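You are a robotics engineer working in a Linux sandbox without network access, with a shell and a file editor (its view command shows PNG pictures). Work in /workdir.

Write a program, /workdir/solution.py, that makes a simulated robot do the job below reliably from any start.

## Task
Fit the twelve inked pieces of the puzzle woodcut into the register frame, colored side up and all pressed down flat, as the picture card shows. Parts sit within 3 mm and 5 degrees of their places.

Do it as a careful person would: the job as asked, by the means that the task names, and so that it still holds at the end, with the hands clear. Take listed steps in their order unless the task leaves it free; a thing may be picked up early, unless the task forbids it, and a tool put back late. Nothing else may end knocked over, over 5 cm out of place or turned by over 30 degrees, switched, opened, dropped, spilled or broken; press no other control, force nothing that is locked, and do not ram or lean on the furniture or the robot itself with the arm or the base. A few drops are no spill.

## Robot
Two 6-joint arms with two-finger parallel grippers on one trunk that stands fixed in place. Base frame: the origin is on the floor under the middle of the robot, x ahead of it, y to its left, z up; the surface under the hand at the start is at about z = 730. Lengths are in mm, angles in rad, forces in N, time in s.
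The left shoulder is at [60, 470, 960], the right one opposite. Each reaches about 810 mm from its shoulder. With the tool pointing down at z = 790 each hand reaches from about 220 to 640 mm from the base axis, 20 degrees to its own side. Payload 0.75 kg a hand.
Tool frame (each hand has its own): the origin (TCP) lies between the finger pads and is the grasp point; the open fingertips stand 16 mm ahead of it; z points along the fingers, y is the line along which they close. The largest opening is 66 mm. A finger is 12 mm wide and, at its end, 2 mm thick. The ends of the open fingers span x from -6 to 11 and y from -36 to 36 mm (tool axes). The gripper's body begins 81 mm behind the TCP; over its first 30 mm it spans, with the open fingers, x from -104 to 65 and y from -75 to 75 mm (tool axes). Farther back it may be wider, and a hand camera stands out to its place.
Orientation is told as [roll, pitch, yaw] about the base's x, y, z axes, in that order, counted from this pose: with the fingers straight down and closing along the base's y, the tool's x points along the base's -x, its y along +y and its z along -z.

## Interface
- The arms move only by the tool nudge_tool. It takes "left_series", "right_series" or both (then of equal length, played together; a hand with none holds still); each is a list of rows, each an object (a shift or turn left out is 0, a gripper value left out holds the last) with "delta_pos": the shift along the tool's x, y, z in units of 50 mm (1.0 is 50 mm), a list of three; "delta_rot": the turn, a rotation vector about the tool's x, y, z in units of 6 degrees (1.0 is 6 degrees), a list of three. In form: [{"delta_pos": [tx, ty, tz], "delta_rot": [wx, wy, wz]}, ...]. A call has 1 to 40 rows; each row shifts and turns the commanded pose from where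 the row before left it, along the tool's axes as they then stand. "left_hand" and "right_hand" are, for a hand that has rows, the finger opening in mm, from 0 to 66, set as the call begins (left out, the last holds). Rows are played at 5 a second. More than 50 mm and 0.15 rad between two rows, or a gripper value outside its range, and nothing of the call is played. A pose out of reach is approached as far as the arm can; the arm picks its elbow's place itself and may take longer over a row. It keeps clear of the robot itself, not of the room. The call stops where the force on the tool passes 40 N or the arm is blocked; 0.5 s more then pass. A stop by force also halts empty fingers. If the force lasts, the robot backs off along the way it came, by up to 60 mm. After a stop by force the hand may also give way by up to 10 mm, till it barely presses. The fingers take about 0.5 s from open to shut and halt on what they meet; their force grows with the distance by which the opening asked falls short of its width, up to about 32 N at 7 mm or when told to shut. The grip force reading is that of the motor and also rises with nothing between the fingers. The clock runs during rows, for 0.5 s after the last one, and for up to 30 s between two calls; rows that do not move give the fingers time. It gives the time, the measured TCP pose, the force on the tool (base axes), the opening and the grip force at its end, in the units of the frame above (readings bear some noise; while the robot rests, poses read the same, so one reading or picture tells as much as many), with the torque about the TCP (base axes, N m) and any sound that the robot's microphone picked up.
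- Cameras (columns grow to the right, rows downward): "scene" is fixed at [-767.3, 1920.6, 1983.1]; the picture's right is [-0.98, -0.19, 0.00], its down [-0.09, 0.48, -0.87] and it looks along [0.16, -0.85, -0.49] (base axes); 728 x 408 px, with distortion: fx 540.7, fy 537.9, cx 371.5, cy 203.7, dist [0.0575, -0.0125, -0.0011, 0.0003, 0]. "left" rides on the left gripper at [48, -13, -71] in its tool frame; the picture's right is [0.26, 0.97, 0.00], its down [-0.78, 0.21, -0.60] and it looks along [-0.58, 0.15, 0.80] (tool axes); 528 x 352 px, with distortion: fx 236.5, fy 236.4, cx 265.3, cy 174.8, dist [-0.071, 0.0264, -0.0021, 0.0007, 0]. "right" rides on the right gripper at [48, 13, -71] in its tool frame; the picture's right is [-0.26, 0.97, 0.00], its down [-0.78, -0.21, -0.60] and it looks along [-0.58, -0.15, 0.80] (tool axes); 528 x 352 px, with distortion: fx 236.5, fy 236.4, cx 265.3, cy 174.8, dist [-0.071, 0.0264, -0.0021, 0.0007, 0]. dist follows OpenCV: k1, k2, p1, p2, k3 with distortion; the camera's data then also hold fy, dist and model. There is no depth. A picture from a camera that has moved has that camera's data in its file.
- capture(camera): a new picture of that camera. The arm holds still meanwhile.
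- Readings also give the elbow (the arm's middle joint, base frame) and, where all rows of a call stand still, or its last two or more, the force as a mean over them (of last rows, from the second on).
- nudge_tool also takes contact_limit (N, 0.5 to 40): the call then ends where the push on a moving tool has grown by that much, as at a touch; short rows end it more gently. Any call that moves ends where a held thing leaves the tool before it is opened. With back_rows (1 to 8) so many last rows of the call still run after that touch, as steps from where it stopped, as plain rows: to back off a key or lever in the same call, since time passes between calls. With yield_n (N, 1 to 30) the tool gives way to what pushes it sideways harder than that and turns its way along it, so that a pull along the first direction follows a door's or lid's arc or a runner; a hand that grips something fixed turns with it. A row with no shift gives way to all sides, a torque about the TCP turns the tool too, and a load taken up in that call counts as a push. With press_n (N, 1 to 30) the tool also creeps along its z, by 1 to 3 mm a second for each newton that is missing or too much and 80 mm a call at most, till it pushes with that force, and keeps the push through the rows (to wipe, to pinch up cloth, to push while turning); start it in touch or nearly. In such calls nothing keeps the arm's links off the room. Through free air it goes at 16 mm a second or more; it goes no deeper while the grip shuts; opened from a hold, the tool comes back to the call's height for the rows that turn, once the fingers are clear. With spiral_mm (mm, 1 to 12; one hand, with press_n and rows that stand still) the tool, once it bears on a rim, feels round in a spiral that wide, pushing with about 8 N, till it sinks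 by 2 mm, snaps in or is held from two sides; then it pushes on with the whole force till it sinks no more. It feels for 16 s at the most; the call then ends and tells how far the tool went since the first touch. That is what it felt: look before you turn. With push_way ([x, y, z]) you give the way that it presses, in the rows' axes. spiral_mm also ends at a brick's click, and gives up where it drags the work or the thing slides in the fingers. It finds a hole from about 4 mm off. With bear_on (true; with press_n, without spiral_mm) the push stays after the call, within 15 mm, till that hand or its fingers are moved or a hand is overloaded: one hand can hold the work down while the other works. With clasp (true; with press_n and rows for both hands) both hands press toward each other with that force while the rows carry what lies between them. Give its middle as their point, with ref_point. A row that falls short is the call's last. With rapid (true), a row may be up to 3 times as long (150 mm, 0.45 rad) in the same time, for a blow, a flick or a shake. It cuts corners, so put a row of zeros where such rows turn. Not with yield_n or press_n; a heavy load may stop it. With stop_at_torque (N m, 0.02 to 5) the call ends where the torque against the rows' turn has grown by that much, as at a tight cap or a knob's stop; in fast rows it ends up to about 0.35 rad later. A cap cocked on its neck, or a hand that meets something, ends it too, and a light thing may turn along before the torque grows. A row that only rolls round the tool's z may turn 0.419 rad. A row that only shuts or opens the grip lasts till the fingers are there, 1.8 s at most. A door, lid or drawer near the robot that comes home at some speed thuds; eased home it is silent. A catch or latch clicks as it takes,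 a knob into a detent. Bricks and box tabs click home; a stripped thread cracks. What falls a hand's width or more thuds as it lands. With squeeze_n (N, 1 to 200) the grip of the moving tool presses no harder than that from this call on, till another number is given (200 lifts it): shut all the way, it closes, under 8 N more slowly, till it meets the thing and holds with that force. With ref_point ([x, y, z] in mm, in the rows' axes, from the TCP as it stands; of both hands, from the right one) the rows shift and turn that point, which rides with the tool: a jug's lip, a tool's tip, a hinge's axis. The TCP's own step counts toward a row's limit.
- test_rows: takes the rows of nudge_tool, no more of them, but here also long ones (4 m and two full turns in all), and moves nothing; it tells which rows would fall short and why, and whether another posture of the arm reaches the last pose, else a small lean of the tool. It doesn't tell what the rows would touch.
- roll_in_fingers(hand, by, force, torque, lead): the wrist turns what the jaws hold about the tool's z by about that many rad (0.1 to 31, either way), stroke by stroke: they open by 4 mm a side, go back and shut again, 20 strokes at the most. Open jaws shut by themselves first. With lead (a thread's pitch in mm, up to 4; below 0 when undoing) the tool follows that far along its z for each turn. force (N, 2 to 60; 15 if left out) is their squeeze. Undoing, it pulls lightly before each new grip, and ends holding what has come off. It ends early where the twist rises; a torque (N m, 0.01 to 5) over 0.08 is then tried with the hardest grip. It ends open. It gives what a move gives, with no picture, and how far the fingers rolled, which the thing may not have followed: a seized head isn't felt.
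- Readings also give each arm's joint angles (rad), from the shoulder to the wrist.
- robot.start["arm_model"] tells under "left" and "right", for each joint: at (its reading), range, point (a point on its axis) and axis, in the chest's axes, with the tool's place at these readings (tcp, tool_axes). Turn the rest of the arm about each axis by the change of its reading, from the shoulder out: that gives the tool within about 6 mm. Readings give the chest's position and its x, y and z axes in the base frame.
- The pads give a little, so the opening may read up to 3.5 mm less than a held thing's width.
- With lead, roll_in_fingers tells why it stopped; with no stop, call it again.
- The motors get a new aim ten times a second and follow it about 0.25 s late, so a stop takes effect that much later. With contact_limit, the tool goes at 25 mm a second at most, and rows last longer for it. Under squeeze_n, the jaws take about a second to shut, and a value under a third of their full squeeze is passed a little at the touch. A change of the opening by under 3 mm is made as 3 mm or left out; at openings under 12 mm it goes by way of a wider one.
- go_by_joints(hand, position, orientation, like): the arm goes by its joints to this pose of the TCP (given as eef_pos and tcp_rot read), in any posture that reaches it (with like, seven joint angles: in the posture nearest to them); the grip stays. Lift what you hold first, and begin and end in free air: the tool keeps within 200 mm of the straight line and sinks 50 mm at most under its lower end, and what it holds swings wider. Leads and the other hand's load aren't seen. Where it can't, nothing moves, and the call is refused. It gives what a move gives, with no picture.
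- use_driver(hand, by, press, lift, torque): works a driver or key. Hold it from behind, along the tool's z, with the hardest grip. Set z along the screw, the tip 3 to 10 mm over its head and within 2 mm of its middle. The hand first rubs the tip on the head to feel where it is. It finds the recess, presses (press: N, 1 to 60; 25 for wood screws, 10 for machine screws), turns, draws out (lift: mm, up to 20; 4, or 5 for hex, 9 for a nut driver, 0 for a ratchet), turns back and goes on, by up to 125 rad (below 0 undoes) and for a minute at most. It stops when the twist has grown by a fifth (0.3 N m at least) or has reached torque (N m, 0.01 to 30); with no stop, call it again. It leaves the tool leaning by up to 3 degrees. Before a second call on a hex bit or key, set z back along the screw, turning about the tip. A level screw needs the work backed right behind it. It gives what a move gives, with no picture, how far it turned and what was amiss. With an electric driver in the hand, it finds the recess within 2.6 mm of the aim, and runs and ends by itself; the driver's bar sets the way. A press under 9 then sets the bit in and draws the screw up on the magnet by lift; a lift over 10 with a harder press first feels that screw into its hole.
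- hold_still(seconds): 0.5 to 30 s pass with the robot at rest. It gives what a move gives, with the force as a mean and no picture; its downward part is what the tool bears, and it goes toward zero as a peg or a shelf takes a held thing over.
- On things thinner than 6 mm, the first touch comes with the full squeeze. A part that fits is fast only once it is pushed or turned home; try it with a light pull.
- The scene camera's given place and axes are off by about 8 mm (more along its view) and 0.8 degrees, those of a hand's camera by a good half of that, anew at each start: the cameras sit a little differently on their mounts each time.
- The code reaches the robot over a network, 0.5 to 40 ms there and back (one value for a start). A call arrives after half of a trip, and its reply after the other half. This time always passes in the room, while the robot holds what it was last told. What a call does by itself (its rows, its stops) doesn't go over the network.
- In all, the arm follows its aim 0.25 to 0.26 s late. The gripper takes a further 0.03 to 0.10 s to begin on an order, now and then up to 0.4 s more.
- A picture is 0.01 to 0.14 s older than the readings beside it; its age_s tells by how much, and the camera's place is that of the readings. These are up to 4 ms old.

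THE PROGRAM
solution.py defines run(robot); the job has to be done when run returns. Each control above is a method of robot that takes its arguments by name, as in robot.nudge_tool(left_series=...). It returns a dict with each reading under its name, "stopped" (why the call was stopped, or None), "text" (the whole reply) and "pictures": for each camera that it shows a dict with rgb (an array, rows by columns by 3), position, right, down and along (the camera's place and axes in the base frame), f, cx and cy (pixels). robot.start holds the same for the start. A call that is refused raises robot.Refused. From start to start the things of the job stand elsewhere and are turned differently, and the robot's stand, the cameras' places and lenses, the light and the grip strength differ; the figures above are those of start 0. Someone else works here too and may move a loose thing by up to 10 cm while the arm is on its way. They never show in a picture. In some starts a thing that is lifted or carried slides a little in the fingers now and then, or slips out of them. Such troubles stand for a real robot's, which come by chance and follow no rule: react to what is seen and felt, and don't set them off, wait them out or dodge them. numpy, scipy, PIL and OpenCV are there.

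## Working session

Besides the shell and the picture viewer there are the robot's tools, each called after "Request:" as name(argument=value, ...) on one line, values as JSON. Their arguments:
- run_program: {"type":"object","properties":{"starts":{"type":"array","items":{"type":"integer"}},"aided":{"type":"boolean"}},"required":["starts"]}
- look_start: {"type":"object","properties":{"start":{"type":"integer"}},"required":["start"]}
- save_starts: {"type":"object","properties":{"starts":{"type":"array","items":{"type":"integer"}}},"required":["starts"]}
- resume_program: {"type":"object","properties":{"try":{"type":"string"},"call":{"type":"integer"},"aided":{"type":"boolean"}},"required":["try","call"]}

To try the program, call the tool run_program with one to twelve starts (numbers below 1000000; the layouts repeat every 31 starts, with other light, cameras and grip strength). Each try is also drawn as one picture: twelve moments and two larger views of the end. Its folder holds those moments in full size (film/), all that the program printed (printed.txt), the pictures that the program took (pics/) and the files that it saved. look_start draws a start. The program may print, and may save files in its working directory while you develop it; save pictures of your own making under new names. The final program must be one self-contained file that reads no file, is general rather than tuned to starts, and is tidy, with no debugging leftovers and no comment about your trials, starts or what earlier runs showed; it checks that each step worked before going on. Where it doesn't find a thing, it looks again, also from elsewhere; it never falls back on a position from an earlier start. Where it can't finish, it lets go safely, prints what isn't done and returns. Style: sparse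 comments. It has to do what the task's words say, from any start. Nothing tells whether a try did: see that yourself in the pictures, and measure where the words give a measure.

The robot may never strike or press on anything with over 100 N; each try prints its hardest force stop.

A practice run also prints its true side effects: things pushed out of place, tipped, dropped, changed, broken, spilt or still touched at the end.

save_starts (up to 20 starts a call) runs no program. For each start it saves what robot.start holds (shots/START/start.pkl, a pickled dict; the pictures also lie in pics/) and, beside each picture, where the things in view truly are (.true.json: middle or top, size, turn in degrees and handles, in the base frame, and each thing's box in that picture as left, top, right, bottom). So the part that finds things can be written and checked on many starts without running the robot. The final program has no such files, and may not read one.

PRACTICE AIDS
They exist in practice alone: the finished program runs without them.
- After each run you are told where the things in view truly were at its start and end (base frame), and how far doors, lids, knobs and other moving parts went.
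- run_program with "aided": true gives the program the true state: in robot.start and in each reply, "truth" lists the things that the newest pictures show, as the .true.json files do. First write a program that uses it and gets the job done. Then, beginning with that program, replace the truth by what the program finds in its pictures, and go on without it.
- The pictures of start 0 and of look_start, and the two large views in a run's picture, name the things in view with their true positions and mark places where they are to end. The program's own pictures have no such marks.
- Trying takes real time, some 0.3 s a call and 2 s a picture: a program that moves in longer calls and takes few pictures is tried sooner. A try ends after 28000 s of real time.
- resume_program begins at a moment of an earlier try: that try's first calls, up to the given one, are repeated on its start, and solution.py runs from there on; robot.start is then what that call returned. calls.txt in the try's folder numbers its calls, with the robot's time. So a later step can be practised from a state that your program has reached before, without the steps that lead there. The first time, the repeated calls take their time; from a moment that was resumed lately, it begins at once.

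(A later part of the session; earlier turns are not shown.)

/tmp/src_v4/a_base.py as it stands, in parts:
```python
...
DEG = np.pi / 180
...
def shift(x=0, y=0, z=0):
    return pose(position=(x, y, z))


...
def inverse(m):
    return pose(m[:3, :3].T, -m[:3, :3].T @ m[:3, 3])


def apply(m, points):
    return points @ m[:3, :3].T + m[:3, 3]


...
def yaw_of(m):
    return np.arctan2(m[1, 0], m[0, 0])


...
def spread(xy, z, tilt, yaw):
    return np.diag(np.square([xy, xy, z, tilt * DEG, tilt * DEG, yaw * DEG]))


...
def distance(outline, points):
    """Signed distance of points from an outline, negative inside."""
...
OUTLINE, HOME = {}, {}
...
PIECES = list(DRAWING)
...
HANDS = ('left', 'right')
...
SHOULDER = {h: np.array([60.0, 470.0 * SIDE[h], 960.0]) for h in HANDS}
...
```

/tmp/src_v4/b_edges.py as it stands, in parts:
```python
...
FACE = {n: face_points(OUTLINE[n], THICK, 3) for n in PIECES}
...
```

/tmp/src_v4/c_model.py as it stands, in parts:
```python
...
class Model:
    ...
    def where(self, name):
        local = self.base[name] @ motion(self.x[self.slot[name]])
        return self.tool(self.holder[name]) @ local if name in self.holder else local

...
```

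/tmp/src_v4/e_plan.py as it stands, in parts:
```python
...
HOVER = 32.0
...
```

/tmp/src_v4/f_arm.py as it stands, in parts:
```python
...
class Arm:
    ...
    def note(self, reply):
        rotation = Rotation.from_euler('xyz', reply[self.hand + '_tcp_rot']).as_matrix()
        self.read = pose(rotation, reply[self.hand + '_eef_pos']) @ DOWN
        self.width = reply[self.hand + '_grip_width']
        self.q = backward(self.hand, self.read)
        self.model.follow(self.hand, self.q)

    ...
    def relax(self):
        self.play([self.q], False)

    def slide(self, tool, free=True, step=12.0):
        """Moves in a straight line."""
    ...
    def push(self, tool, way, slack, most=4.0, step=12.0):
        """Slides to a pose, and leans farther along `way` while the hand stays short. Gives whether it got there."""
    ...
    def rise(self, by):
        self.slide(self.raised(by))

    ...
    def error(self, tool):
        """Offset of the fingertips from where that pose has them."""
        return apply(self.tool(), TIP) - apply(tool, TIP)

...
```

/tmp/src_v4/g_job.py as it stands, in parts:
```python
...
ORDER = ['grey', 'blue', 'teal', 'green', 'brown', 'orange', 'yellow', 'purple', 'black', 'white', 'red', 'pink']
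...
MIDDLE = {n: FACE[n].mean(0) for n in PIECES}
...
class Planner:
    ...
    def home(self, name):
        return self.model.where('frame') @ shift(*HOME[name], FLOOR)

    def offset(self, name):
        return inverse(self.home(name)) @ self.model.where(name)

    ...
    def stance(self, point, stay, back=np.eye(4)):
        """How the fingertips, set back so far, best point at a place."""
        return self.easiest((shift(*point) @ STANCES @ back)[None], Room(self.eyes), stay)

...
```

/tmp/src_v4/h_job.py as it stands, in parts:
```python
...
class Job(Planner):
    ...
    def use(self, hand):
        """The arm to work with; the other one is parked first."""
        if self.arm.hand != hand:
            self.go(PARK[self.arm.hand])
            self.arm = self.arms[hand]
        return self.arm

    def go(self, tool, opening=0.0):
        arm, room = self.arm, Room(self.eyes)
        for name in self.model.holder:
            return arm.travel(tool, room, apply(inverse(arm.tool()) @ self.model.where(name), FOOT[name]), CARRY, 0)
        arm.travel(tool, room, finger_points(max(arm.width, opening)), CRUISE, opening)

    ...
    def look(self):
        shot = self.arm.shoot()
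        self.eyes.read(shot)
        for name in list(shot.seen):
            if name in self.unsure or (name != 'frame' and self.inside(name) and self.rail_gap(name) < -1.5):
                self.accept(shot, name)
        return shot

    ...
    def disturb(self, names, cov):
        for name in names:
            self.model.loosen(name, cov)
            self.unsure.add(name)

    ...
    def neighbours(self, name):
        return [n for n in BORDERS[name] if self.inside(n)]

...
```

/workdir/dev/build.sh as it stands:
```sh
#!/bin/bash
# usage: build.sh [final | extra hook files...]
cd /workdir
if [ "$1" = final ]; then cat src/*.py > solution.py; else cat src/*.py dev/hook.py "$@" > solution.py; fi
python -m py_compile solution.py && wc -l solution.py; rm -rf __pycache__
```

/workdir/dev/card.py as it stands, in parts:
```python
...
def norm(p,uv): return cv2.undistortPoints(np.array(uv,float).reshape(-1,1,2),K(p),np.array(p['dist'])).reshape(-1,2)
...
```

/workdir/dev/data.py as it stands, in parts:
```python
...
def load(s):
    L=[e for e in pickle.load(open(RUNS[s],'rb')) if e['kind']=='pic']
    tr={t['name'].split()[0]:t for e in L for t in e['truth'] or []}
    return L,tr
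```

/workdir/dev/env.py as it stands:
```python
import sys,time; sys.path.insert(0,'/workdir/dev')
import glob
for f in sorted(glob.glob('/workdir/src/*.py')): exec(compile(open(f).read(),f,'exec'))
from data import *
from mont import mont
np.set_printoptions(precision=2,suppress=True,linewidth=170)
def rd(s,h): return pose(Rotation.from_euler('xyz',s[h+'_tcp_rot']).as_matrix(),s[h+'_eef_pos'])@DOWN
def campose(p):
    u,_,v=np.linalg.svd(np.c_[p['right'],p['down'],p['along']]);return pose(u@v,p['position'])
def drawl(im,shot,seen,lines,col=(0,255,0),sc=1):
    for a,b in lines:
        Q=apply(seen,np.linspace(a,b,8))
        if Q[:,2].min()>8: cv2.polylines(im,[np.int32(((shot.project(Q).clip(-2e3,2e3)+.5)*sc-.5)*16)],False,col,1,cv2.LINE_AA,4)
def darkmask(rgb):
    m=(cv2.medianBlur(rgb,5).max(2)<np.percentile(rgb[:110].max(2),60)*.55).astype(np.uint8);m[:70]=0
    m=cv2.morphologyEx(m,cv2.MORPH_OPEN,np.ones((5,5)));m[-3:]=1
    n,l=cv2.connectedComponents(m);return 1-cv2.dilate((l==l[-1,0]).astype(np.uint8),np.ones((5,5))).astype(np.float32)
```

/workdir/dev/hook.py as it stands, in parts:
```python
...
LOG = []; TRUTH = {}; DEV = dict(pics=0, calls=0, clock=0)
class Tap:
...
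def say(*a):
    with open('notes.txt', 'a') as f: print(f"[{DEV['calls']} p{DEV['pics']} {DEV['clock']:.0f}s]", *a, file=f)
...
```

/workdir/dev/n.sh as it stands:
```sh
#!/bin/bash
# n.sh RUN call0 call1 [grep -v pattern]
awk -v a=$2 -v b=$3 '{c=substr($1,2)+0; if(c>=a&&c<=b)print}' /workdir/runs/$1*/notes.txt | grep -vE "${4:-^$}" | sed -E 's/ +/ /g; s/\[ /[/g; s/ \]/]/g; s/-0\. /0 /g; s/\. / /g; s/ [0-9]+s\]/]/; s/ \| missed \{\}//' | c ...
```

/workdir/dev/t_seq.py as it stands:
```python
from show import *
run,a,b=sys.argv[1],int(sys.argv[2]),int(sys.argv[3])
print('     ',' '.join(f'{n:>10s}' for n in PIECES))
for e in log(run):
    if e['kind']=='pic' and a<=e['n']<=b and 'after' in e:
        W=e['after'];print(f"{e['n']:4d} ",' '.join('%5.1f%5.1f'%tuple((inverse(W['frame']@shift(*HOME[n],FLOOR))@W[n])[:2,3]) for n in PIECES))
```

```bash
cd /workdir; cat src/d_eyes.py
```

```text
# ---------------------------------------------------------------- reading pictures

ALL_YAWS = np.arange(-180, 180, 9) * DEG
LEVEL = spread(15, 0.05, 0.03, 15)
# Share of an outline that is plain ink: carved lines and weak contrast break it.
PLAIN = {'grey': 0.84, 'blue': 0.85, 'red': 0.85, 'green': 0.92, 'teal': 0.95, 'brown': 0.95}
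DISTINCT = ('frame', 'black', 'orange', 'pink', 'purple', 'yellow', 'green', 'brown')

# The card's face in its own axes (x right, y up the slope), and the scale and middle of its drawing.
CARD_SLOPE = turn(0, 60.5 * DEG)
CARD_FACE = rectangle(210, 152) + (0, 152)
CARD_SCALE, CARD_MIDDLE = 1.74, np.array([0, 141])


class Eyes:
    """Keeps the model in step with what the pictures show."""

    def __init__(self):
        self.model = Model()
        self.table = {h: np.zeros((0, 3), np.float32) for h in HANDS}
        self.grey = {}
        self.card = None

    def prepare(self, shot):
        model, hand = self.model, shot.hand
        model.follow(hand, shot.q)
        shot.fingers = finger_mask(shot, model.lens(hand), shot.opening)
        shot.free = beside(shot.fingers)
        if len(self.table[hand]) < 3000:
            self.table[hand] = np.r_[self.table[hand], table_grey(shot, model.camera(hand))]
            self.grey[hand] = np.median(self.table[hand], 0) if len(self.table[hand]) else np.full(3, 175.0)

    def learn_mount(self, shot):
        """Places the camera on the tool by the outline of the open fingers."""
        model = self.model
        model.follow(shot.hand, shot.q)
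        seen, edges = finger_edges(shot, model.lens(shot.hand))
        if edges.support(shot, seen) < 0.55:
            return False
        model.learn(shot, {'tool': edges}, {'tool': seen})
        return True

    def clear_view(self, shot, name):
        """Where nothing that stands higher can hide the body."""
        model, mask = self.model, np.zeros_like(shot.fingers)
        level = model.where(name)[2, 3] if name in model.base else TABLE + FLOOR + THICK
        for other in PIECES:
            if other == name or other not in model.base or name in model.holder:
                continue
            if model.holder.get(other, shot.hand) == shot.hand and (
                    name == 'frame' or model.where(other)[2, 3] > level + 1.5 or other in model.holder):
                mask |= piece_mask(shot, model.sight(shot.hand, other)[0], other)
        return shot.free * beside(mask, 1)

    def quality(self, shot, name, fitted, free):
        if fitted is None:
            return 0
        colours, grey = shot.colours(fitted[0], FACE[name], free)[1], self.grey[shot.hand]
        if len(colours) < 8:
            return 0
        if name in ('grey', 'black'):
            inked = np.ptp(np.median(colours, 0) / grey) < 0.2
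        else:
            shadows = (1, 1.4, 2) if np.linalg.norm(fitted[0][:3, 3]) < 1.5 * NEAR else (1,)
            inked = np.any([ink_match(colours * k, grey, name) for k in shadows], 0).mean() > 0.3
        return fitted[1].support(shot, fitted[0]) / PLAIN.get(name, 1) if inked or name in self.model.holder else 0

    def share_in_view(self, shot, name, free):
        seen = self.model.sight(shot.hand, name)[0]
        camera = inverse(seen)[:3, 3]
        if np.linalg.norm(camera) > 480 or camera[2] - THICK < 0.3 * np.linalg.norm(camera):
            return 0
        points = np.concatenate([np.linspace(a, b, int(np.linalg.norm(b - a) / 4) + 1) for a, b in LINES[name]])
        return (shot.sample(free, shot.project(apply(seen, points))) > 0.99).mean()

    def search(self, shot, name, centre, radius, yaws=ALL_YAWS, heights=(TABLE,), least=0.7):
        """Looks for a level body by its colour. Gives (quality, foot height, pose in the camera, edges)."""
        model, hand = self.model, shot.hand
        camera, free = model.camera(hand), self.clear_view(shot, name)
        signs = evidence(shot, self.grey[hand], name) * free
        if self.card is not None:
            face = apply(inverse(camera) @ self.card @ CARD_SLOPE, lifted(rim(CARD_FACE, 20), 0))
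            face = shot.project(face[face[:, 2] > 40])
            if len(face) > 2:
                cv2.fillConvexPoly(signs, cv2.convexHull(np.int32(face)), -1.0)
        best = None
        for z in heights:
            for world in candidates(shot, camera, name, signs, z, np.array(centre), radius, yaws):
                cov = LEVEL + model.doubt(hand, world)
                fitted = fit(shot, name, inverse(camera) @ world, cov, free, reaches=(5, 4, 3, 2))
                quality = self.quality(shot, name, fitted, free)
                if quality > 0.7 and fitted[1].visible >= least * fitted[1].total and (not best or quality > best[0]):
                    best = (quality, z) + fitted
        return best

    def track(self, shot, name, free):
        """Finds a known body near where it is expected. Gives (pose in the camera, edges) or None."""
        model = self.model
        expected, rate = model.sight(shot.hand, name)
        cov = rate @ model.cov @ rate.T
        size = 100 if name == 'frame' else 30
        doubt = np.sqrt(np.trace(cov[:3, :3]) + size ** 2 * np.trace(cov[3:, 3:]))
        blur = doubt * shot.focal[0] / np.linalg.norm(expected[:3, 3])
        fitted = None
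        if blur > 3.5 and name not in model.holder and tilt_of(model.where(name)) < 3 * DEG:
            world = model.where(name)
            yaws = yaw_of(world) + np.arange(-8, 9, 4) * DEG
            found = self.search(shot, name, world[:2, 3], 3 * doubt, yaws, (world[2, 3],), 0.45)
            fitted = found and found[2:]
        if not fitted and (blur < 5 or name != 'frame'):
            reaches = (3, 2, 2) if blur < 2 else (7, 5, 3, 2)
            fitted = fit(shot, name, expected, 2 * cov + spread(0.3, 0.2, 0.1, 0.3), free, reaches=reaches)
        if self.quality(shot, name, fitted, free) < (0.55 if blur < 2 or name in model.holder else 0.68):
            return None
        h, g = fitted[1].equations(shot, fitted[0])
        step = twist(inverse(expected) @ fitted[0]) + np.linalg.solve(h + np.diag([1e-3] * 3 + [1] * 3), g)
        surprise = step @ np.linalg.solve(np.eye(6) + h @ (cov + spread(0.15, 0.15, 0.05, 0.1)), h @ step)
        return fitted if surprise < 30 else None

    def refit(self, shot, name, cov, around=None, tries=40):
        """Tries many poses around the expected one (or these), for a piece that has slid or tipped."""
        model, free, best = self.model, self.clear_view(shot, name), (0.72, None)
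        camera, top = model.camera(shot.hand), shift(z=THICK)
        steps = np.random.default_rng(0).normal(size=(tries, 6)) * np.sqrt(np.diag(cov))
        for step, world in product(np.r_[np.zeros((1, 6)), steps], around or [model.where(name)]):
            expected = inverse(camera) @ world
            fitted = fit(shot, name, expected @ top @ motion(step) @ inverse(top), cov, free, expected, (9, 6, 4, 3, 2))
            quality = self.quality(shot, name, fitted, free)
            if quality > best[0] and fitted[1].visible > (0.3 if name in model.holder else 0.5) * fitted[1].total:
                best = quality, fitted
            if best[0] > 0.92:
                break
        if best[1] is None:
            return False
        seen, edges = best[1]
        model.put(name, (model.lens(shot.hand) if name in model.holder else camera) @ seen, cov, name in model.holder)
        model.learn(shot, {name: edges}, {name: seen})
        shot.seen[name] = best[1]
        return True

    def find_tipped(self, shot, name, centre, radius):
        """Looks for a piece that may lie on other things, level or not."""
        signs = evidence(shot, self.grey[shot.hand], name) * shot.free
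        around = candidates(shot, self.model.camera(shot.hand), name, signs, TABLE + 14, centre, radius, ALL_YAWS, 0.35)
        return bool(around) and self.refit(shot, name, spread(4, 9, 13, 8), around)

    def read(self, shot):
        """Updates the model from a picture. Notes in the shot what was seen and what was missed."""
        model = self.model
        self.prepare(shot)
        shot.seen, shot.missed = {}, {}
        for name in list(model.base):
            if model.holder.get(name, shot.hand) != shot.hand or self.share_in_view(shot, name, shot.free) < 0.1:
                continue
            free = self.clear_view(shot, name)
            share = self.share_in_view(shot, name, free)
            if share > (0.1 if name == 'frame' else 0.3):
                fitted = self.track(shot, name, free)
                if fitted:
                    shot.seen[name] = fitted
                else:
                    shot.missed[name] = share
        model.learn(shot, {n: f[1] for n, f in shot.seen.items()}, {n: f[0] for n, f in shot.seen.items()})

    def discover(self, shots, name, centre=(470, 60), radius=620, heights=(TABLE,), farthest=520, least=0.7):
        """Searches pictures for a body and takes the pose on which they agree best."""
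        model, found = self.model, []
        yaws = (-90 + np.arange(-40, 41, 4)) * DEG if name == 'frame' else ALL_YAWS
        for shot in shots:
            model.follow(shot.hand, shot.q)
            hit = self.search(shot, name, centre, radius, yaws, heights, 0.45 if name == 'frame' else 0.7)
            if hit and hit[0] > least and np.linalg.norm(hit[2][:3, 3]) < farthest:
                worth = (hit[0] - 0.65) / np.sum(hit[2][:3, 3] ** 2)
                found.append((worth, model.camera(shot.hand) @ hit[2], shot) + hit[1:])
        if not found:
            return False

        def backing(one):
            return one[0] + sum(o[0] for o in found if np.linalg.norm(o[1][:2, 3] - one[1][:2, 3]) < 20
                                and abs(wrap(yaw_of(o[1]) - yaw_of(one[1]))) < 0.25)

        _, _, shot, *hit = max(found, key=backing)
        self.adopt(shot, name, *hit)
        return True

    def adopt(self, shot, name, z, seen, edges):
        """Takes a level body into the model as a search has found it."""
        model = self.model
        model.follow(shot.hand, shot.q)
        world = model.camera(shot.hand) @ seen
        model.put(name, flat(*world[:2, 3], yaw_of(world), z), spread(60, 0.05 if z == TABLE else 0.4, 0.03, 60))
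        model.learn(shot, {name: edges}, {name: seen})
        shot.seen[name] = seen, edges
        shot.missed.pop(name, None)

    def find_card(self, shots):
        """Places the picture card by the colours of its drawing."""
        model, views = self.model, []
        names = ('teal', 'blue', 'yellow', 'green', 'pink', 'purple', 'orange', 'brown')
        for shot in shots:
            model.follow(shot.hand, shot.q)
            views.append((shot, inverse(model.camera(shot.hand)),
                          [evidence(shot, self.grey[shot.hand], n) * shot.free for n in names]))
        spots = []
        for n in names:
            drawn = (HOME[n] + FACE[n][::len(FACE[n]) // 9, :2]) * CARD_SCALE + CARD_MIDDLE
            spots.append(apply(CARD_SLOPE, lifted(drawn, 0)))
        frame = model.where('frame')
        best = np.r_[frame[:2, 3] + (250, 0), -90 * DEG]
        for spans, steps in (((130, 240, 28), (13, 20, 7)), ((12, 16, 6), (4, 4, 2))):
            ranges = [np.arange(-a, a + 0.1, b) for a, b in zip(spans, steps)]
            trials = best + np.stack(np.meshgrid(*ranges), -1).reshape(-1, 3) * (1, 1, DEG)
            poses = np.array([flat(*t, TABLE) for t in trials])
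            score = np.zeros(len(trials))
            for i, points in enumerate(spots):
                world = points @ poses[:, :3, :3].transpose(0, 2, 1) + poses[:, None, :3, 3]
                for shot, back, signs in views:
                    score += np.maximum(shot.sample(signs[i], shot.project(apply(back, world))), -0.2).sum(1)
            best = trials[score.argmax()]
        self.card = flat(*best, TABLE) if score.max() > 25 else None

    def survey(self, shots):
        """Calibrates on the most distinct things, then looks for all that is still unknown."""
        model = self.model
        for shot in shots:
            self.prepare(shot)
        if self.card is None:
            for shot in shots:
                self.read(shot)
                for name in DISTINCT:
                    if name not in model.base:
                        self.discover([shot], name, farthest=430)
            model.reopen()
        for shot in shots:
            self.read(shot)
        if 'frame' not in model.base:
            self.discover(shots, 'frame')
        if self.card is None and 'frame' in model.base:
            self.find_card(shots)
        for name in PIECES:
            if name in model.base and sum(1 if name in s.seen else -int(s.missed.get(name, 0) > 0.9) for s in shots) < 0:
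                model.forget(name)
            if name not in model.base:
                self.discover(shots, name)
```

```bash
cd /workdir; dev/n.sh 023_start15 375 460 look | head -90; cat dev/show.py | head -40; cd dev; python t_seq.py 023_start15 119 136
```

```text
[375 p121] RELEASED pink off [-0.6 -0.7 0.1 0 0 0.9] true [442 116 748.] yaw -89.0 tilt 0
[375 p121] PRESS grey off [-0.5 -0.6 0.1 0 0 -0.2]
[377 p121] travel right err [-0.5 0.5 -0.2] q [0.18, -0.33, 2.25, -0.05, 1.21, 0.22]
[378 p121] travel left err [0 0.3 -0.4] q [0.76, 0.56, 1.64, 0.02, 0.96, 0.21]
[380 p122] slide by [0 -0.3 -23.4] err [0.3 0.1 -0.9] F [0.9, -0.3, 1.6]
[381 p122] slide C by [-0.3 -0.1 -12.2] err [0.7 -0.4 5.1] F [-4.2, 2.9, 13.5]
[383 p122] slide by [0 0 32.] err [0.4 0.2 0.5] F [-0.6, 0.2, -3.0]
[383 p122] PRESS blue off [-0.9 -0.6 0 0 0 0.2]
[384 p122] travel left err [0.5 0 0.5] q [0.87, 0.68, 1.41, 0.01, 1.07, 0.31]
[386 p123] slide by [-0.4 -0.5 -24.4] err [-1.1 1.3 -1.6] F [-0.3, 0.7, 1.4]
[387 p123] slide C by [1.1 -1.3 -11.5] err [1.6 -1.5 5.1] F [-0.2, 2.4, 11.7]
[389 p123] slide by [0 0 32.] err [1.4 1.1 0.3] F [0.3, 0.8, -3.0]
[389 p123] PRESS teal off [0.6 -0.4 0 0 0 0.1]
[390 p123] travel left err [2 1.4 1.1] q [0.92, 0.9, 0.98, 0.02, 1.27, 0.36]
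[392 p124] slide by [-2.1 -1.6 -25.3] err [0.9 1.3 -0.5] F [0.1, 0.2, 1.4]
[393 p124] slide C by [-0.9 -1.3 -12.5] err [0.5 0.8 5.3] F [-5.6, 7.3, 11.3]
[395 p124] slide by [0 0 32.] err [-0.3 0.6 1.3] F [0.1, 0.6, -2.2]
[395 p124] PRESS green off [0.1 -0.2 0 0 0 0.3]
[396 p124] travel left err [-0.8 0.3 2.2] q [0.74, 0.64, 1.49, 0.02, 1.04, 0.44]
[398 p125] slide by [0.8 -0.1 -25.8] err [-0.1 -0.3 -0.4] F [1.3, -0.5, 1.4]
[399 p125] slide C by [0.1 0.3 -12.6] err [1 -0.3 5.] F [-2.4, 3.2, 7.4]
[401 p125] slide by [0 0 32.] err [0.2 0 -0.4] F [0.4, -0.7, -2.2]
[401 p125] PRESS brown off [0.2 0.2 0 0 0 -0.3]
[402 p125] travel left err [-1.3 0.8 -1.] q [0.84, 0.77, 1.25, 0.02, 1.14, 0.54]
[404 p126] slide by [1.5 -1.2 -23.] err [-0.3 -0.3 0.7] F [-3.6, 4.0, 1.1]
[405 p126] slide C by [0.3 0.3 -13.7] err [-0.2 -0.1 5.2] F [-7.0, 7.6, 10.5]
[407 p126] slide by [0 0 32.] err [-0.5 -0.5 -0.2] F [0.9, -1.1, -3.2]
[407 p126] PRESS orange off [0.7 0.6 0 0 0 0.]
[408 p126] travel left err [-0.1 1.5 -0.2] q [0.84, 0.95, 0.92, -0.16, 1.07, 0.62]
[410 p127] slide by [0.2 -1.3 -23.9] err [-0.1 0.5 -0.9] F [-5.5, 5.8, 0.2]
[411 p127] slide C by [0.1 -0.5 -12.1] err [-0.2 0.7 5.] F [-7.7, 7.6, 9.0]
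[413 p127] slide by [0 0 32.] err [0 0.4 0.2] F [1.4, -1.6, -3.2]
[413 p127] PRESS yellow off [0.7 0.3 0 0 0 -0.2]
[414 p127] travel left err [-1.6 0.7 -2.6] q [0.88, 0.94, 0.92, -0.07, 1.19, 0.61]
[416 p128] slide by [1.9 -0.7 -21.6] err [0.4 0.6 -1.] F [-0.1, 0.4, 1.3]
[417 p128] slide C by [-0.4 -0.6 -12.] err [2.2 -1.5 4.9] F [0.9, 0.2, 9.0]
[419 p128] slide by [0 0 32.] err [0.3 0.3 -1.5] F [0.1, 0.1, -3.3]
[419 p128] PRESS purple off [0.4 0.6 0.1 0 0 0.1]
[420 p128] travel left err [-0.7 1.4 -3.6] q [0.69, 0.92, 0.96, 0.02, 1.28, 0.66]
[422 p129] slide by [0.8 -1.7 -20.1] err [0.8 0.5 1.] F [-2.5, 3.6, 1.3]
[423 p129] slide C by [-0.8 -0.5 -14.] err [0.6 0.9 5.1] F [-10.0, 8.6, 9.6]
[425 p129] slide by [0 0 32.] err [1.1 -1.1 1.5] F [1.5, -2.6, -3.4]
[425 p129] PRESS black off [-0.6 0.4 0 0 0 0.1]
[426 p129] travel left err [1.6 -2.1 0.5] q [0.62, 0.75, 1.29, 0.02, 1.12, 0.58]
[428 p130] slide by [-1.5 2.1 -24.4] err [0 0.2 -0.5] F [-0.3, -0.9, 2.0]
[429 p130] slide C by [0 -0.2 -12.6] err [0.2 0.2 5.1] F [-4.6, 4.4, 12.9]
[431 p130] slide by [0 0 32.] err [0.6 -0.6 1.1] F [0.5, 0.5, -3.3]
[431 p130] PRESS white off [1.2 0.9 0 0 0 -0.3]
[432 p130] travel left err [-1.2 0.3 0.6] q [0.79, 0.89, 1.01, 0.02, 1.26, 0.49]
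[434 p131] slide by [1.1 -0.3 -24.3] err [0 -0.7 0.9] F [-0.5, -0.1, 2.7]
[435 p131] slide C by [0 0.7 -13.9] err [1.1 -0.3 4.8] F [-0.6, 0.7, 10.1]
[437 p131] slide by [0 0 32.] err [0.4 -0.5 0.1] F [0.4, -0.3, -3.6]
[437 p131] PRESS red off [-0.7 -0.4 0.1 0 0 0.3]
[438 p131] travel left err [0.3 -0.7 1.5] q [0.68, 0.73, 1.32, 0.02, 1.11, 0.39]
[440 p132] slide by [-0.3 0.7 -25.4] err [0.3 -0.4 -0.5] F [-0.2, -0.2, 1.5]
[441 p132] slide C by [-0.3 0.4 -12.6] err [2.2 -1.2 4.9] F [-3.0, 1.3, 9.5]
[443 p132] slide by [0 0 32.] err [0 0.5 -0.4] F [0.2, 0.2, -2.6]
[443 p132] PRESS pink off [-0.5 0.7 0.1 0 0 1.9]
[444 p132] travel left err [0.2 2.4 -0.4] q [0.73, 0.77, 1.24, 0.02, 1.15, 0.43]
[446 p133] slide by [-0.1 -2.6 -23.5] err [-0.2 1.7 -0.7] F [-5.3, 4.5, 1.3]
[447 p133] slide C by [0.2 -1.7 -12.3] err [0.6 1 5.1] F [-2.7, 3.0, 9.1]
[449 p133] slide by [0 0 32.] err [0.1 0 0.9] F [0.0, 0.3, -3.6]
[450 p133] travel left err [-0.3 -1.1 1.] q [0.87, 0.59, 1.36, 0.02, 1.21, 0.31]
[451 p134] located blue off [1.1 0.8 0 0 0 -0.] true [375 88 748.] yaw -90.0 tilt 0
[452 p134] travel left err [-0.1 -0.8 0.7] q [0.71, 0.77, 1.03, -0.02, 1.29, 0.42]
[453 p135] located purple off [0.7 0.9 0 0 0 0.1] true [475 108 748.] yaw -90.0 tilt 0
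[453 p135] way_home brown off [1.7 1.9 0 0 0 -0.] goal [0.5 0.6] by yellow
[453 p135] SHOVE yellow left [-0.6 1.4 0.] off [0.7 0.8 0 0 0 -0.5]
[454 p135] travel left err [0.1 -1 -0.5] q [0.99, 1.08, 0.65, -0.25, 1.36, 1.27]
[456 p136] slide by [-0.3 0.6 -26.7] err [-0.4 0.8 -1.7] F [-2.9, 3.5, 1.1]
[457 p136] slide C by [0.4 -0.8 -15.3] err [1.7 -2.7 4.1] F [1.5, -2.7, 1.2]
[458 p136] slide C by [-1.7 2.7 -6.1] err [0.5 -1.1 0.4] F [2.2, -3.8, 3.9]
[459 p136] slide C by [-1 7 1.6] err [0.2 -2.2 1.1] F [8.5, -11.4, -2.7]
[460 p136] slide C by [-1.1 4.1 -1.1] err [0.1 -2.2 0.9] F [6.7, -11.0, -2.5]
from env import *
import os
def log(run): return pickle.load(open(glob.glob(f'/workdir/runs/{run}*/log.pkl')[0],'rb'))
def revive(e):
    p=dict(e['pic']);p['rgb']=cv2.imdecode(p['rgb'],1);sh=Shot(p,e['h'],e['width']);sh.q=e['q']
    ey=Eyes();m=ey.model
    for k,v in e['model'].items(): setattr(m,k,dict(v) if isinstance(v,dict) else v.astype(float))
    ey.grey=dict(e['grey']);ey.card=e['card'];ey.table={h:np.zeros((3000,3)) for h in HANDS}
    return ey,sh
def draw(e,sc=1,prior=True):
    ey,sh=revive(e);m=ey.model;im=cv2.resize(np.uint8(sh.rgb),None,fx=sc,fy=sc,interpolation=cv2.INTER_CUBIC)
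    if prior and ey.grey:
        for n in m.base: drawl(im,sh,m.sight(sh.hand,n)[0],LINES[n],(255,0,255),sc)
        ey.read(sh)
        for n,f in sh.seen.items(): drawl(im,sh,m.sight(sh.hand,n)[0],LINES[n],(0,255,0),sc)
    return im
if __name__=='__main__':
    P={e['n']:e for e in log(sys.argv[1]) if e['kind']=='pic'};ns=[int(a) for a in sys.argv[2:]];sc=float(os.environ.get('SC',1))
    mont([draw(P[n],sc,not os.environ.get('RAW')) for n in ns],min(len(ns),int(os.environ.get('COLS',3))),labels=ns)
            grey       blue       teal      green      brown     yellow      white       pink        red      black     purple     orange
 119   -0.5 -0.6  -0.9 -0.5   0.6 -0.2  -0.1 -1.3  -0.9 -1.4   0.5 -0.8   1.5 -0.9  -1.2 -0.4  -0.4 -0.5  -0.7  0.5   0.6  0.7   0.6  0.6
 120   -0.5 -0.6  -0.9 -0.5   0.6 -0.2  -0.1 -1.3  -0.9 -1.4   0.5 -0.8   1.4 -0.9  -0.4 -0.8  -0.5 -0.4  -0.7  0.5   0.5  0.7   0.6  0.6
 121   -0.5 -0.6  -0.9 -0.5   0.6 -0.3  -0.3 -1.3  -1.0 -1.5   0.6 -0.9   1.3 -0.8  -0.6 -0.7  -0.5 -0.4  -0.7  0.5   0.5  0.6   0.6  0.6
 122   -0.5 -0.6  -0.9 -0.6   0.6 -0.4  -0.2 -1.4  -1.0 -1.6   0.6 -0.9   1.4 -0.9  -0.6 -0.7  -0.5 -0.4  -0.7  0.5   0.6  0.6   0.7  0.6
 123    0.1 -0.0  -0.6 -0.7   0.6 -0.4  -0.0 -0.8  -1.0 -1.6   0.6 -1.0   1.3 -0.9  -0.6 -0.7  -0.5 -0.4  -0.7  0.5   0.6  0.6   0.7  0.6
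 124    0.2 -0.2   1.0  0.8   0.7 -0.7   0.1 -0.2   0.2  0.1   0.6 -0.9   1.4 -0.6  -0.6 -0.6  -0.5 -0.4  -0.7  0.5   0.5  0.6   0.7  0.6
 125    0.1 -0.2   1.0  0.7   0.3 -1.0  -0.0 -0.2   0.2  0.2   0.6 -0.7   1.4 -0.6  -0.6 -0.6  -0.5 -0.4  -0.7  0.5   0.5  0.6   0.7  0.6
 126    0.1 -0.2   0.9  0.7   0.5 -0.9  -0.0 -0.5   0.2  0.1   0.6 -0.7   1.4 -0.6  -0.5 -0.8  -0.6 -0.4  -0.4  0.5   0.5  0.6   0.7  0.6
 127    0.1 -0.2   0.9  0.8   0.6 -0.9  -0.0 -0.4   0.3  0.1   0.7  0.3   1.2  0.5  -0.5  0.4  -0.7 -0.5  -0.5  0.4   0.6  0.6   0.7  0.6
 128    0.1 -0.2   1.0  0.8   0.8 -0.8   0.1 -0.5   1.7  1.4   0.8  0.2   1.3  0.6  -0.5  0.6  -0.7 -0.5  -0.4  0.3   0.4  0.6   0.6  0.7
 129    0.1 -0.2   1.0  0.8   0.9 -0.8   0.2 -0.4   1.8  1.5   0.6  0.9   1.1  0.9  -0.5  0.7  -0.6 -0.5  -0.6  0.4   0.6  0.6   0.5  0.8
 130    0.1 -0.1   1.0  0.8   0.9 -0.7   0.1 -0.3   1.8  1.5   0.6  0.9   1.2  0.9  -0.5  0.8  -0.6 -0.4  -0.7  0.3   0.8  0.8   0.7  0.8
 131    0.1 -0.1   1.0  0.8   0.7 -0.5   0.1 -0.4   1.7  1.7   0.6  0.8   1.2  0.9  -0.5  0.8  -0.7 -0.4  -0.2  0.3   0.6  0.8   0.7  1.0
 132    0.1 -0.1   1.0  0.8   0.7 -0.5   0.1 -0.3   1.6  1.8   0.7  0.8   1.5  1.2  -0.5  0.7  -0.6 -0.4  -0.2  0.5   0.7  0.9   0.7  0.9
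 133    0.1 -0.1   1.0  0.8   0.7 -0.5  -0.0 -0.2   1.7  1.9   0.7  0.8   1.5  1.3  -0.3  0.7  -0.0  0.2  -0.5  0.5   0.7  0.9   0.7  1.0
 134    0.1 -0.1   1.1  0.8   0.7 -0.6   0.0 -0.5   1.7  1.9   0.7  0.8   1.5  1.2  -0.1  0.7  -0.0  0.4  -0.5  0.5   0.7  0.9   0.7  1.0
 135    0.1 -0.1   1.1  0.8   0.7 -0.6   0.0 -0.4   1.7  1.9   0.7  0.8   1.5  1.3   0.0  0.9   0.0  0.4  -0.5  0.6   0.7  0.9   0.7  1.0
 136    0.1 -0.1   1.0  0.9   0.7 -0.6  -0.0 -0.4   1.7  1.8   0.8  0.8   1.5  1.3  -0.0  0.9   0.0  0.4  -0.5  0.6   0.7  0.9   0.8  1.0
```

```bash
cd /workdir; cat > dev/resume.py <<'EOF'

# ---- resume harness: RES = (run folder, call)
def revive_job(robot, folder, call):
    L = [e for e in pickle.load(open(f'/workdir/runs/{folder}/log.pkl', 'rb')) if e['call'] <= call]
    pic = [e for e in L if e['kind'] == 'pic'][-1]
    st = dict(robot.start); st['pictures'] = {h: [e for e in L if e['kind'] == 'pic' and e['h'] == h][-1]['pic'] for h in HANDS}
    tap = Tap(robot); tap.start = st
    job = Job(tap); m = job.model
    for k, v in pic['model'].items(): setattr(m, k, dict(v) if isinstance(v, dict) else v.astype(float))
    job.eyes.grey = dict(pic['grey']); job.eyes.card = pic['card']; job.eyes.table = {h: np.zeros((3000, 3), np.float32) for h in HANDS}
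    for h, arm in job.arms.items():
        p = [e for e in L if e['kind'] == 'play' and e['h'] == h][-1]
        arm.aim, arm.lead = p['aim'], p['lead'].copy(); arm.doubt *= 0.2; arm.note(st)
        arm.opening = 0.0 if arm.width < 3 or h in m.holder.values() else arm.width
    job.arm = job.arms[pic['h']]; job.mounted = set(HANDS)
    job.look()
    return job
def offs(job, tag=''):
    say('OFFS', tag, ' '.join('%s %.1f %.1f |' % (n[:3], *job.offset(n)[:2, 3]) for n in PIECES))
EOF
cat > dev/x_drag.py <<'EOF'
def press2(job, name, depth, goal=None, back=0.0):
    model = job.model
    spots = FACE[name][distance(OUTLINE[name], FACE[name]) < -7]
    spot = spots[np.linalg.norm(spots - MIDDLE[name], axis=1).argmin()]
    cost, hand, tool = job.stance(apply(model.where(name), spot), job.arm.hand)
    arm = job.use(hand)
    job.go(shift(z=HOVER) @ tool); job.look()
    before = model.where(name)
    inward = (SHOULDER[hand] - tool[:3, 3]) * (1, 1, 0); inward /= np.linalg.norm(inward)
    job.disturb(job.neighbours(name), spread(0.6, 0, 0, 0.6)); job.disturb([name], spread(1.2, 0, 0, 1.2))
    arm.slide(shift(z=8) @ tool)
    e0 = arm.error(tool)
    low = shift(*(back * depth * inward + (0, 0, -depth))) @ tool
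    arm.slide(low, False)
    e1 = arm.error(tool); F = DEV['reply'][hand + '_ft_force']
    move = np.zeros(3)
    if goal is not None:
        move = job.home(name)[:3, :2] @ (goal - job.offset(name)[:2, 3])
        arm.push(shift(*move) @ low, move / np.linalg.norm(move), 0.5, 3)
    e2 = arm.error(tool)
    arm.relax(); arm.rise(HOVER); job.look()
    d = model.where(name)[:3, 3] - before[:3, 3]
    print(name[:4], depth, 'e0', e0[:2], 'e1', e1, 'Fz', F[2], 'want', move[:2], 'e2', e2[:2], 'moved', d[:2], 'yaw %.1f' % (yaw_of(inverse(before) @ model.where(name)) / DEG), 'in', inward[:2])
def run(robot):
    job = revive_job(robot, '023_start15', 375)
    offs(job)
    for n in ORDER: press2(job, n, 2.5, None, 0.3)
    offs(job)
    for n in ['brown', 'white', 'pink', 'green', 'blue', 'red']:
        press2(job, n, 3.0, np.array([1.5, 1.5]), 0.3)
        press2(job, n, 3.0, np.array([0., 0]), 0.3)
    offs(job)
    pickle.dump(LOG, open('log.pkl', 'wb'))
EOF
dev/build.sh dev/resume.py dev/x_drag.py; sed -n 370,380p runs/023_start15/calls.txt | cut -c1-150
```

```text
2170 solution.py
370 608.9 s nudge_tool
371 608.9 s capture
372 610.3 s nudge_tool
373 611.6 s nudge_tool
374 613.5 s nudge_tool
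375 613.5 s capture
376 622.4 s nudge_tool
377 624.9 s nudge_tool
378 628.9 s nudge_tool
379 628.9 s capture
380 630.6 s nudge_tool
```

Request:
resume_program(try="023_start15", call=375, aided=true)

```text
start 15: the program ran to its end; ended at 856 s after 194 calls; force stops 0; side effects: none; picture: runs/024_start15/film.png
truly, at the start (base frame, mm): grey woodcut piece middle [465.0, 413.0, 739.0], turned 102.0 degrees; blue woodcut piece middle [380.0, 226.0, 739.0], turned -163.0 degrees; teal woodcut piece middle [486.0, -150.0, 739.0], turned -127.0 degrees; green woodcut piece middle [311.0, -89.0, 739.0], turned -12.0 degrees; brown woodcut piece middle [636.0, -220.0, 739.0], turned 139.0 degrees; yellow woodcut piece middle [394.0, 319.0, 739.0], turned 118.0 degrees; white woodcut piece middle [526.0, -60.0, 739.0], turned -10.0 degrees; pink woodcut piece middle [455.0, -238.0, 739.0], turned 93.0 degrees; red woodcut piece middle [558.0, 188.0, 739.0], turned -41.0 degrees; black woodcut piece middle [294.0, 14.0, 739.0], turned -34.0 degrees; purple woodcut piece middle [324.0, 462.0, 739.0], turned -95.0 degrees; orange woodcut piece middle [558.0, 378.0, 739.0], turned -121.0 degrees; picture card middle [743.0, 136.0, 863.0], turned -89.0 degrees
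truly, at the end (base frame, mm): grey woodcut piece middle [381.0, 153.0, 748.0], turned -90.0 degrees; blue woodcut piece middle [375.0, 88.0, 748.0], turned -90.0 degrees; teal woodcut piece middle [387.0, 27.0, 748.0], turned -90.0 degrees; green woodcut piece middle [409.0, 139.0, 748.0], turned -90.0 degrees; brown woodcut piece middle [397.0, 75.0, 748.0], turned -90.0 degrees; yellow woodcut piece middle [437.0, 26.0, 748.0], turned -90.0 degrees; white woodcut piece middle [445.0, 73.0, 748.0], turned -90.0 degrees; pink woodcut piece middle [444.0, 114.0, 748.0], turned -88.0 degrees; red woodcut piece middle [456.0, 146.0, 748.0], turned -90.0 degrees; black woodcut piece middle [464.0, 163.0, 748.0], turned -90.0 degrees; purple woodcut piece middle [475.0, 107.0, 748.0], turned -90.0 degrees; orange woodcut piece middle [471.0, 38.0, 748.0], turned -90.0 degrees; picture card middle [743.0, 136.0, 863.0], turned -89.0 degrees
0.1] yaw -0.0 in [-0.7  0.7]
brow 2.5 e0 [ 0.6  1. ] e1 [ 0.7  0.5  0.2] Fz 4.6 want [ 0.  0.] e2 [ 0.7  0.5] moved [ 0.  -0.1] yaw 0.1 in [-0.7  0.8]
oran 2.5 e0 [ 0.5  0.8] e1 [ 0.9  0.3  0.3] Fz 4.6 want [ 0.  0.] e2 [ 0.9  0.3] moved [ 0.1 -0.1] yaw -0.0 in [-0.7  0.7]
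yell 2.5 e0 [-0.2  0.1] e1 [-0.1  0.6  0.3] Fz 7.1 want [ 0.  0.] e2 [-0.1  0.6] moved [ 0.  0.] yaw 0.1 in [-0.7  0.8]
purp 2.5 e0 [-0.3  1.4] e1 [ 0.4  0.5  0.3] Fz 6.4 want [ 0.  0.] e2 [ 0.4  0.5] moved [ 0.1  0. ] yaw 0.1 in [-0.8  0.6]
blac 2.5 e0 [-1.2  2.6] e1 [-0.5  1.2  0.1] Fz 7.9 want [ 0.  0.] e2 [-0.5  1.2] moved [ 0.1 -0.4] yaw 0.0 in [-0.8  0.6]
whit 2.5 e0 [-1.   0.7] e1 [ 0.4  0.2  0.1] Fz 9.8 want [ 0.  0.] e2 [ 0.4  0.2] moved [-0.1  0. ] yaw 0.0 in [-0.7  0.7]
red 2.5 e0 [ 1.3 -1.7] e1 [ 0.9 -0.9  0.2] Fz 11.4 want [ 0.  0.] e2 [ 0.9 -0.9] moved [ 0.1  0. ] yaw -0.0 in [-0.8  0.6]
pink 2.5 e0 [-0.1  1.8] e1 [-0.3  0.6  0. ] Fz 4.1 want [ 0.  0.] e2 [-0.3  0.6] moved [ 0.1 -0.3] yaw -0.0 in [-0.7  0.7]
brow 3.0 e0 [-0.3 -1.2] e1 [-0.5 -0.9  0.4] Fz 8.2 want [ 2.9 -2.5] e2 [ 1.4 -3.2] moved [ 1.3 -1.2] yaw -0.3 in [-0.7  0.8]
brow 3.0 e0 [-2.2  1.2] e1 [-1.4  0.2  0.1] Fz 8.8 want [ 0.2  0.3] e2 [-0.8 -0.4] moved [ 1.2 -1.5] yaw -0.1 in [-0.7  0.8]
whit 3.0 e0 [ 0.1  0.2] e1 [ 0.6 -0.2  0.3] Fz 10.3 want [ 1.3 -0.1] e2 [ 0.5 -0.3] moved [ 0.3  0.1] yaw 0.2 in [-0.7  0.7]
whit 3.0 e0 [ 0.2  0. ] e1 [-0.6  0.7  0.2] Fz 8.5 want [-0.4  1.5] e2 [-1.2  1.6] moved [-0.3  0.4] yaw -0.1 in [-0.7  0.7]
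pink 3.0 e0 [ 0.4  1. ] e1 [-0.2  1.5  0.4] Fz 8.5 want [ 1.3 -1.8] e2 [ 2.  -1.3] moved [ 1.2 -1.7] yaw 0.2 in [-0.7  0.7]
pink 3.0 e0 [ 0.3  0.1] e1 [-0.7  1.3  0.3] Fz 8.9 want [-1.6  1.3] e2 [-0.8  1.1] moved [-0.2 -0. ] yaw -0.0 in [-0.7  0.7]
gree 3.0 e0 [ 0.9  1.1] e1 [ 1.2  0.9  0.4] Fz 12.5 want [ 2.9 -1.8] e2 [ 3.7 -1.6] moved [ 2.3 -2.4] yaw 0.2 in [-0.7  0.7]
gree 3.0 e0 [-0.1 -0.4] e1 [-0.1  0.2 -0. ] Fz 9.0 want [-1.   2.1] e2 [-2.1  2.9] moved [-0.8  1.1] yaw 0.0 in [-0.7  0.7]
blue 3.0 e0 [-1.   0.3] e1 [-0.7  0.2  0.4] Fz 7.6 want [ 2.2 -2.1] e2 [ 0.8 -1.8] moved [ 1.1 -1. ] yaw 0.0 in [-0.6  0.8]
blue 3.0 e0 [-0.5 -0.2] e1 [-1.   0.7  0.2] Fz 8.1 want [-0.4  0.4] e2 [-0.7  0.2] moved [ 0.5 -0.6] yaw -0.0 in [-0.6  0.8]
red 3.0 e0 [-1.4  1.8] e1 [-0.1  0.8  0.2] Fz 8.6 want [ 0.9 -1.5] e2 [ 0.6 -0.2] moved [ 0.6 -0.9] yaw 0.1 in [-0.8  0.6]
red 3.0 e0 [ 0.2  1.2] e1 [ 0.   0.8  0. ] Fz 7.9 want [-1.3  0.7] e2 [-1.1  2. ] moved [-1.1  0.8] yaw -0.1 in [-0.8  0.6]
```

```bash
cd /workdir; head -5 runs/024_start15/printed.txt; grep OFFS runs/024_start15/notes.txt; diff -r src /tmp/src_v4 && echo same; ls runs | tail -3
```

```text
grey 2.5 e0 [ 0.5 -0.3] e1 [ 0.6 -0.1  0.1] Fz 11.6 want [ 0.  0.] e2 [ 0.6 -0.1] moved [-0.1  0.2] yaw 0.2 in [-0.7  0.7]
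blue 2.5 e0 [-0.2  0.8] e1 [-0.1  0.3  0.2] Fz 8.0 want [ 0.  0.] e2 [-0.1  0.3] moved [-0.  -0.4] yaw -0.1 in [-0.6  0.8]
teal 2.5 e0 [-0.5  0.9] e1 [ 0.6 -0.4  0.3] Fz 9.1 want [ 0.  0.] e2 [ 0.6 -0.4] moved [ 0.  0.] yaw 0.0 in [-0.6  0.8]
gree 2.5 e0 [ 0.5 -0.1] e1 [-0.3  0.5  0.3] Fz 4.1 want [ 0.  0.] e2 [-0.3  0.5] moved [ 0.  -0.1] yaw -0.0 in [-0.7  0.7]
brow 2.5 e0 [ 0.6  1. ] e1 [ 0.7  0.5  0.2] Fz 4.6 want [ 0.  0.] e2 [ 0.7  0.5] moved [ 0.  -0.1] yaw 0.1 in [-0.7  0.8]
[1 p1 0s] OFFS  gre -0.5 -0.6 | blu -0.9 -0.5 | tea 0.6 -0.3 | gre -0.3 -1.3 | bro -1.1 -1.5 | yel 0.6 -0.9 | whi 1.3 -0.8 | pin -0.4 -0.7 | red -0.5 -0.4 | bla -0.7 0.5 | pur 0.5 0.6 | ora 0.6 0.6 |
[87 p25 728s] OFFS  gre -0.7 -0.6 | blu -0.6 -0.6 | tea 0.8 -0.0 | gre -0.3 -1.4 | bro -1.0 -1.4 | yel 0.8 -0.8 | whi 1.5 -0.8 | pin -0.2 -0.6 | red -0.6 -0.5 | bla -0.2 0.4 | pur 0.8 0.5 | ora 0.8 0.8 |
[194 p49 856s] OFFS  gre -0.5 -0.7 | blu 1.0 0.9 | tea 0.7 -0.9 | gre 1.0 -0.0 | bro 1.9 0.9 | yel 0.7 -0.0 | whi 1.5 0.3 | pin 1.3 1.5 | red -0.1 0.2 | bla -0.4 0.7 | pur 1.2 0.6 | ora 0.8 0.8 |
same
023_start7
023_start8
024_start15
```

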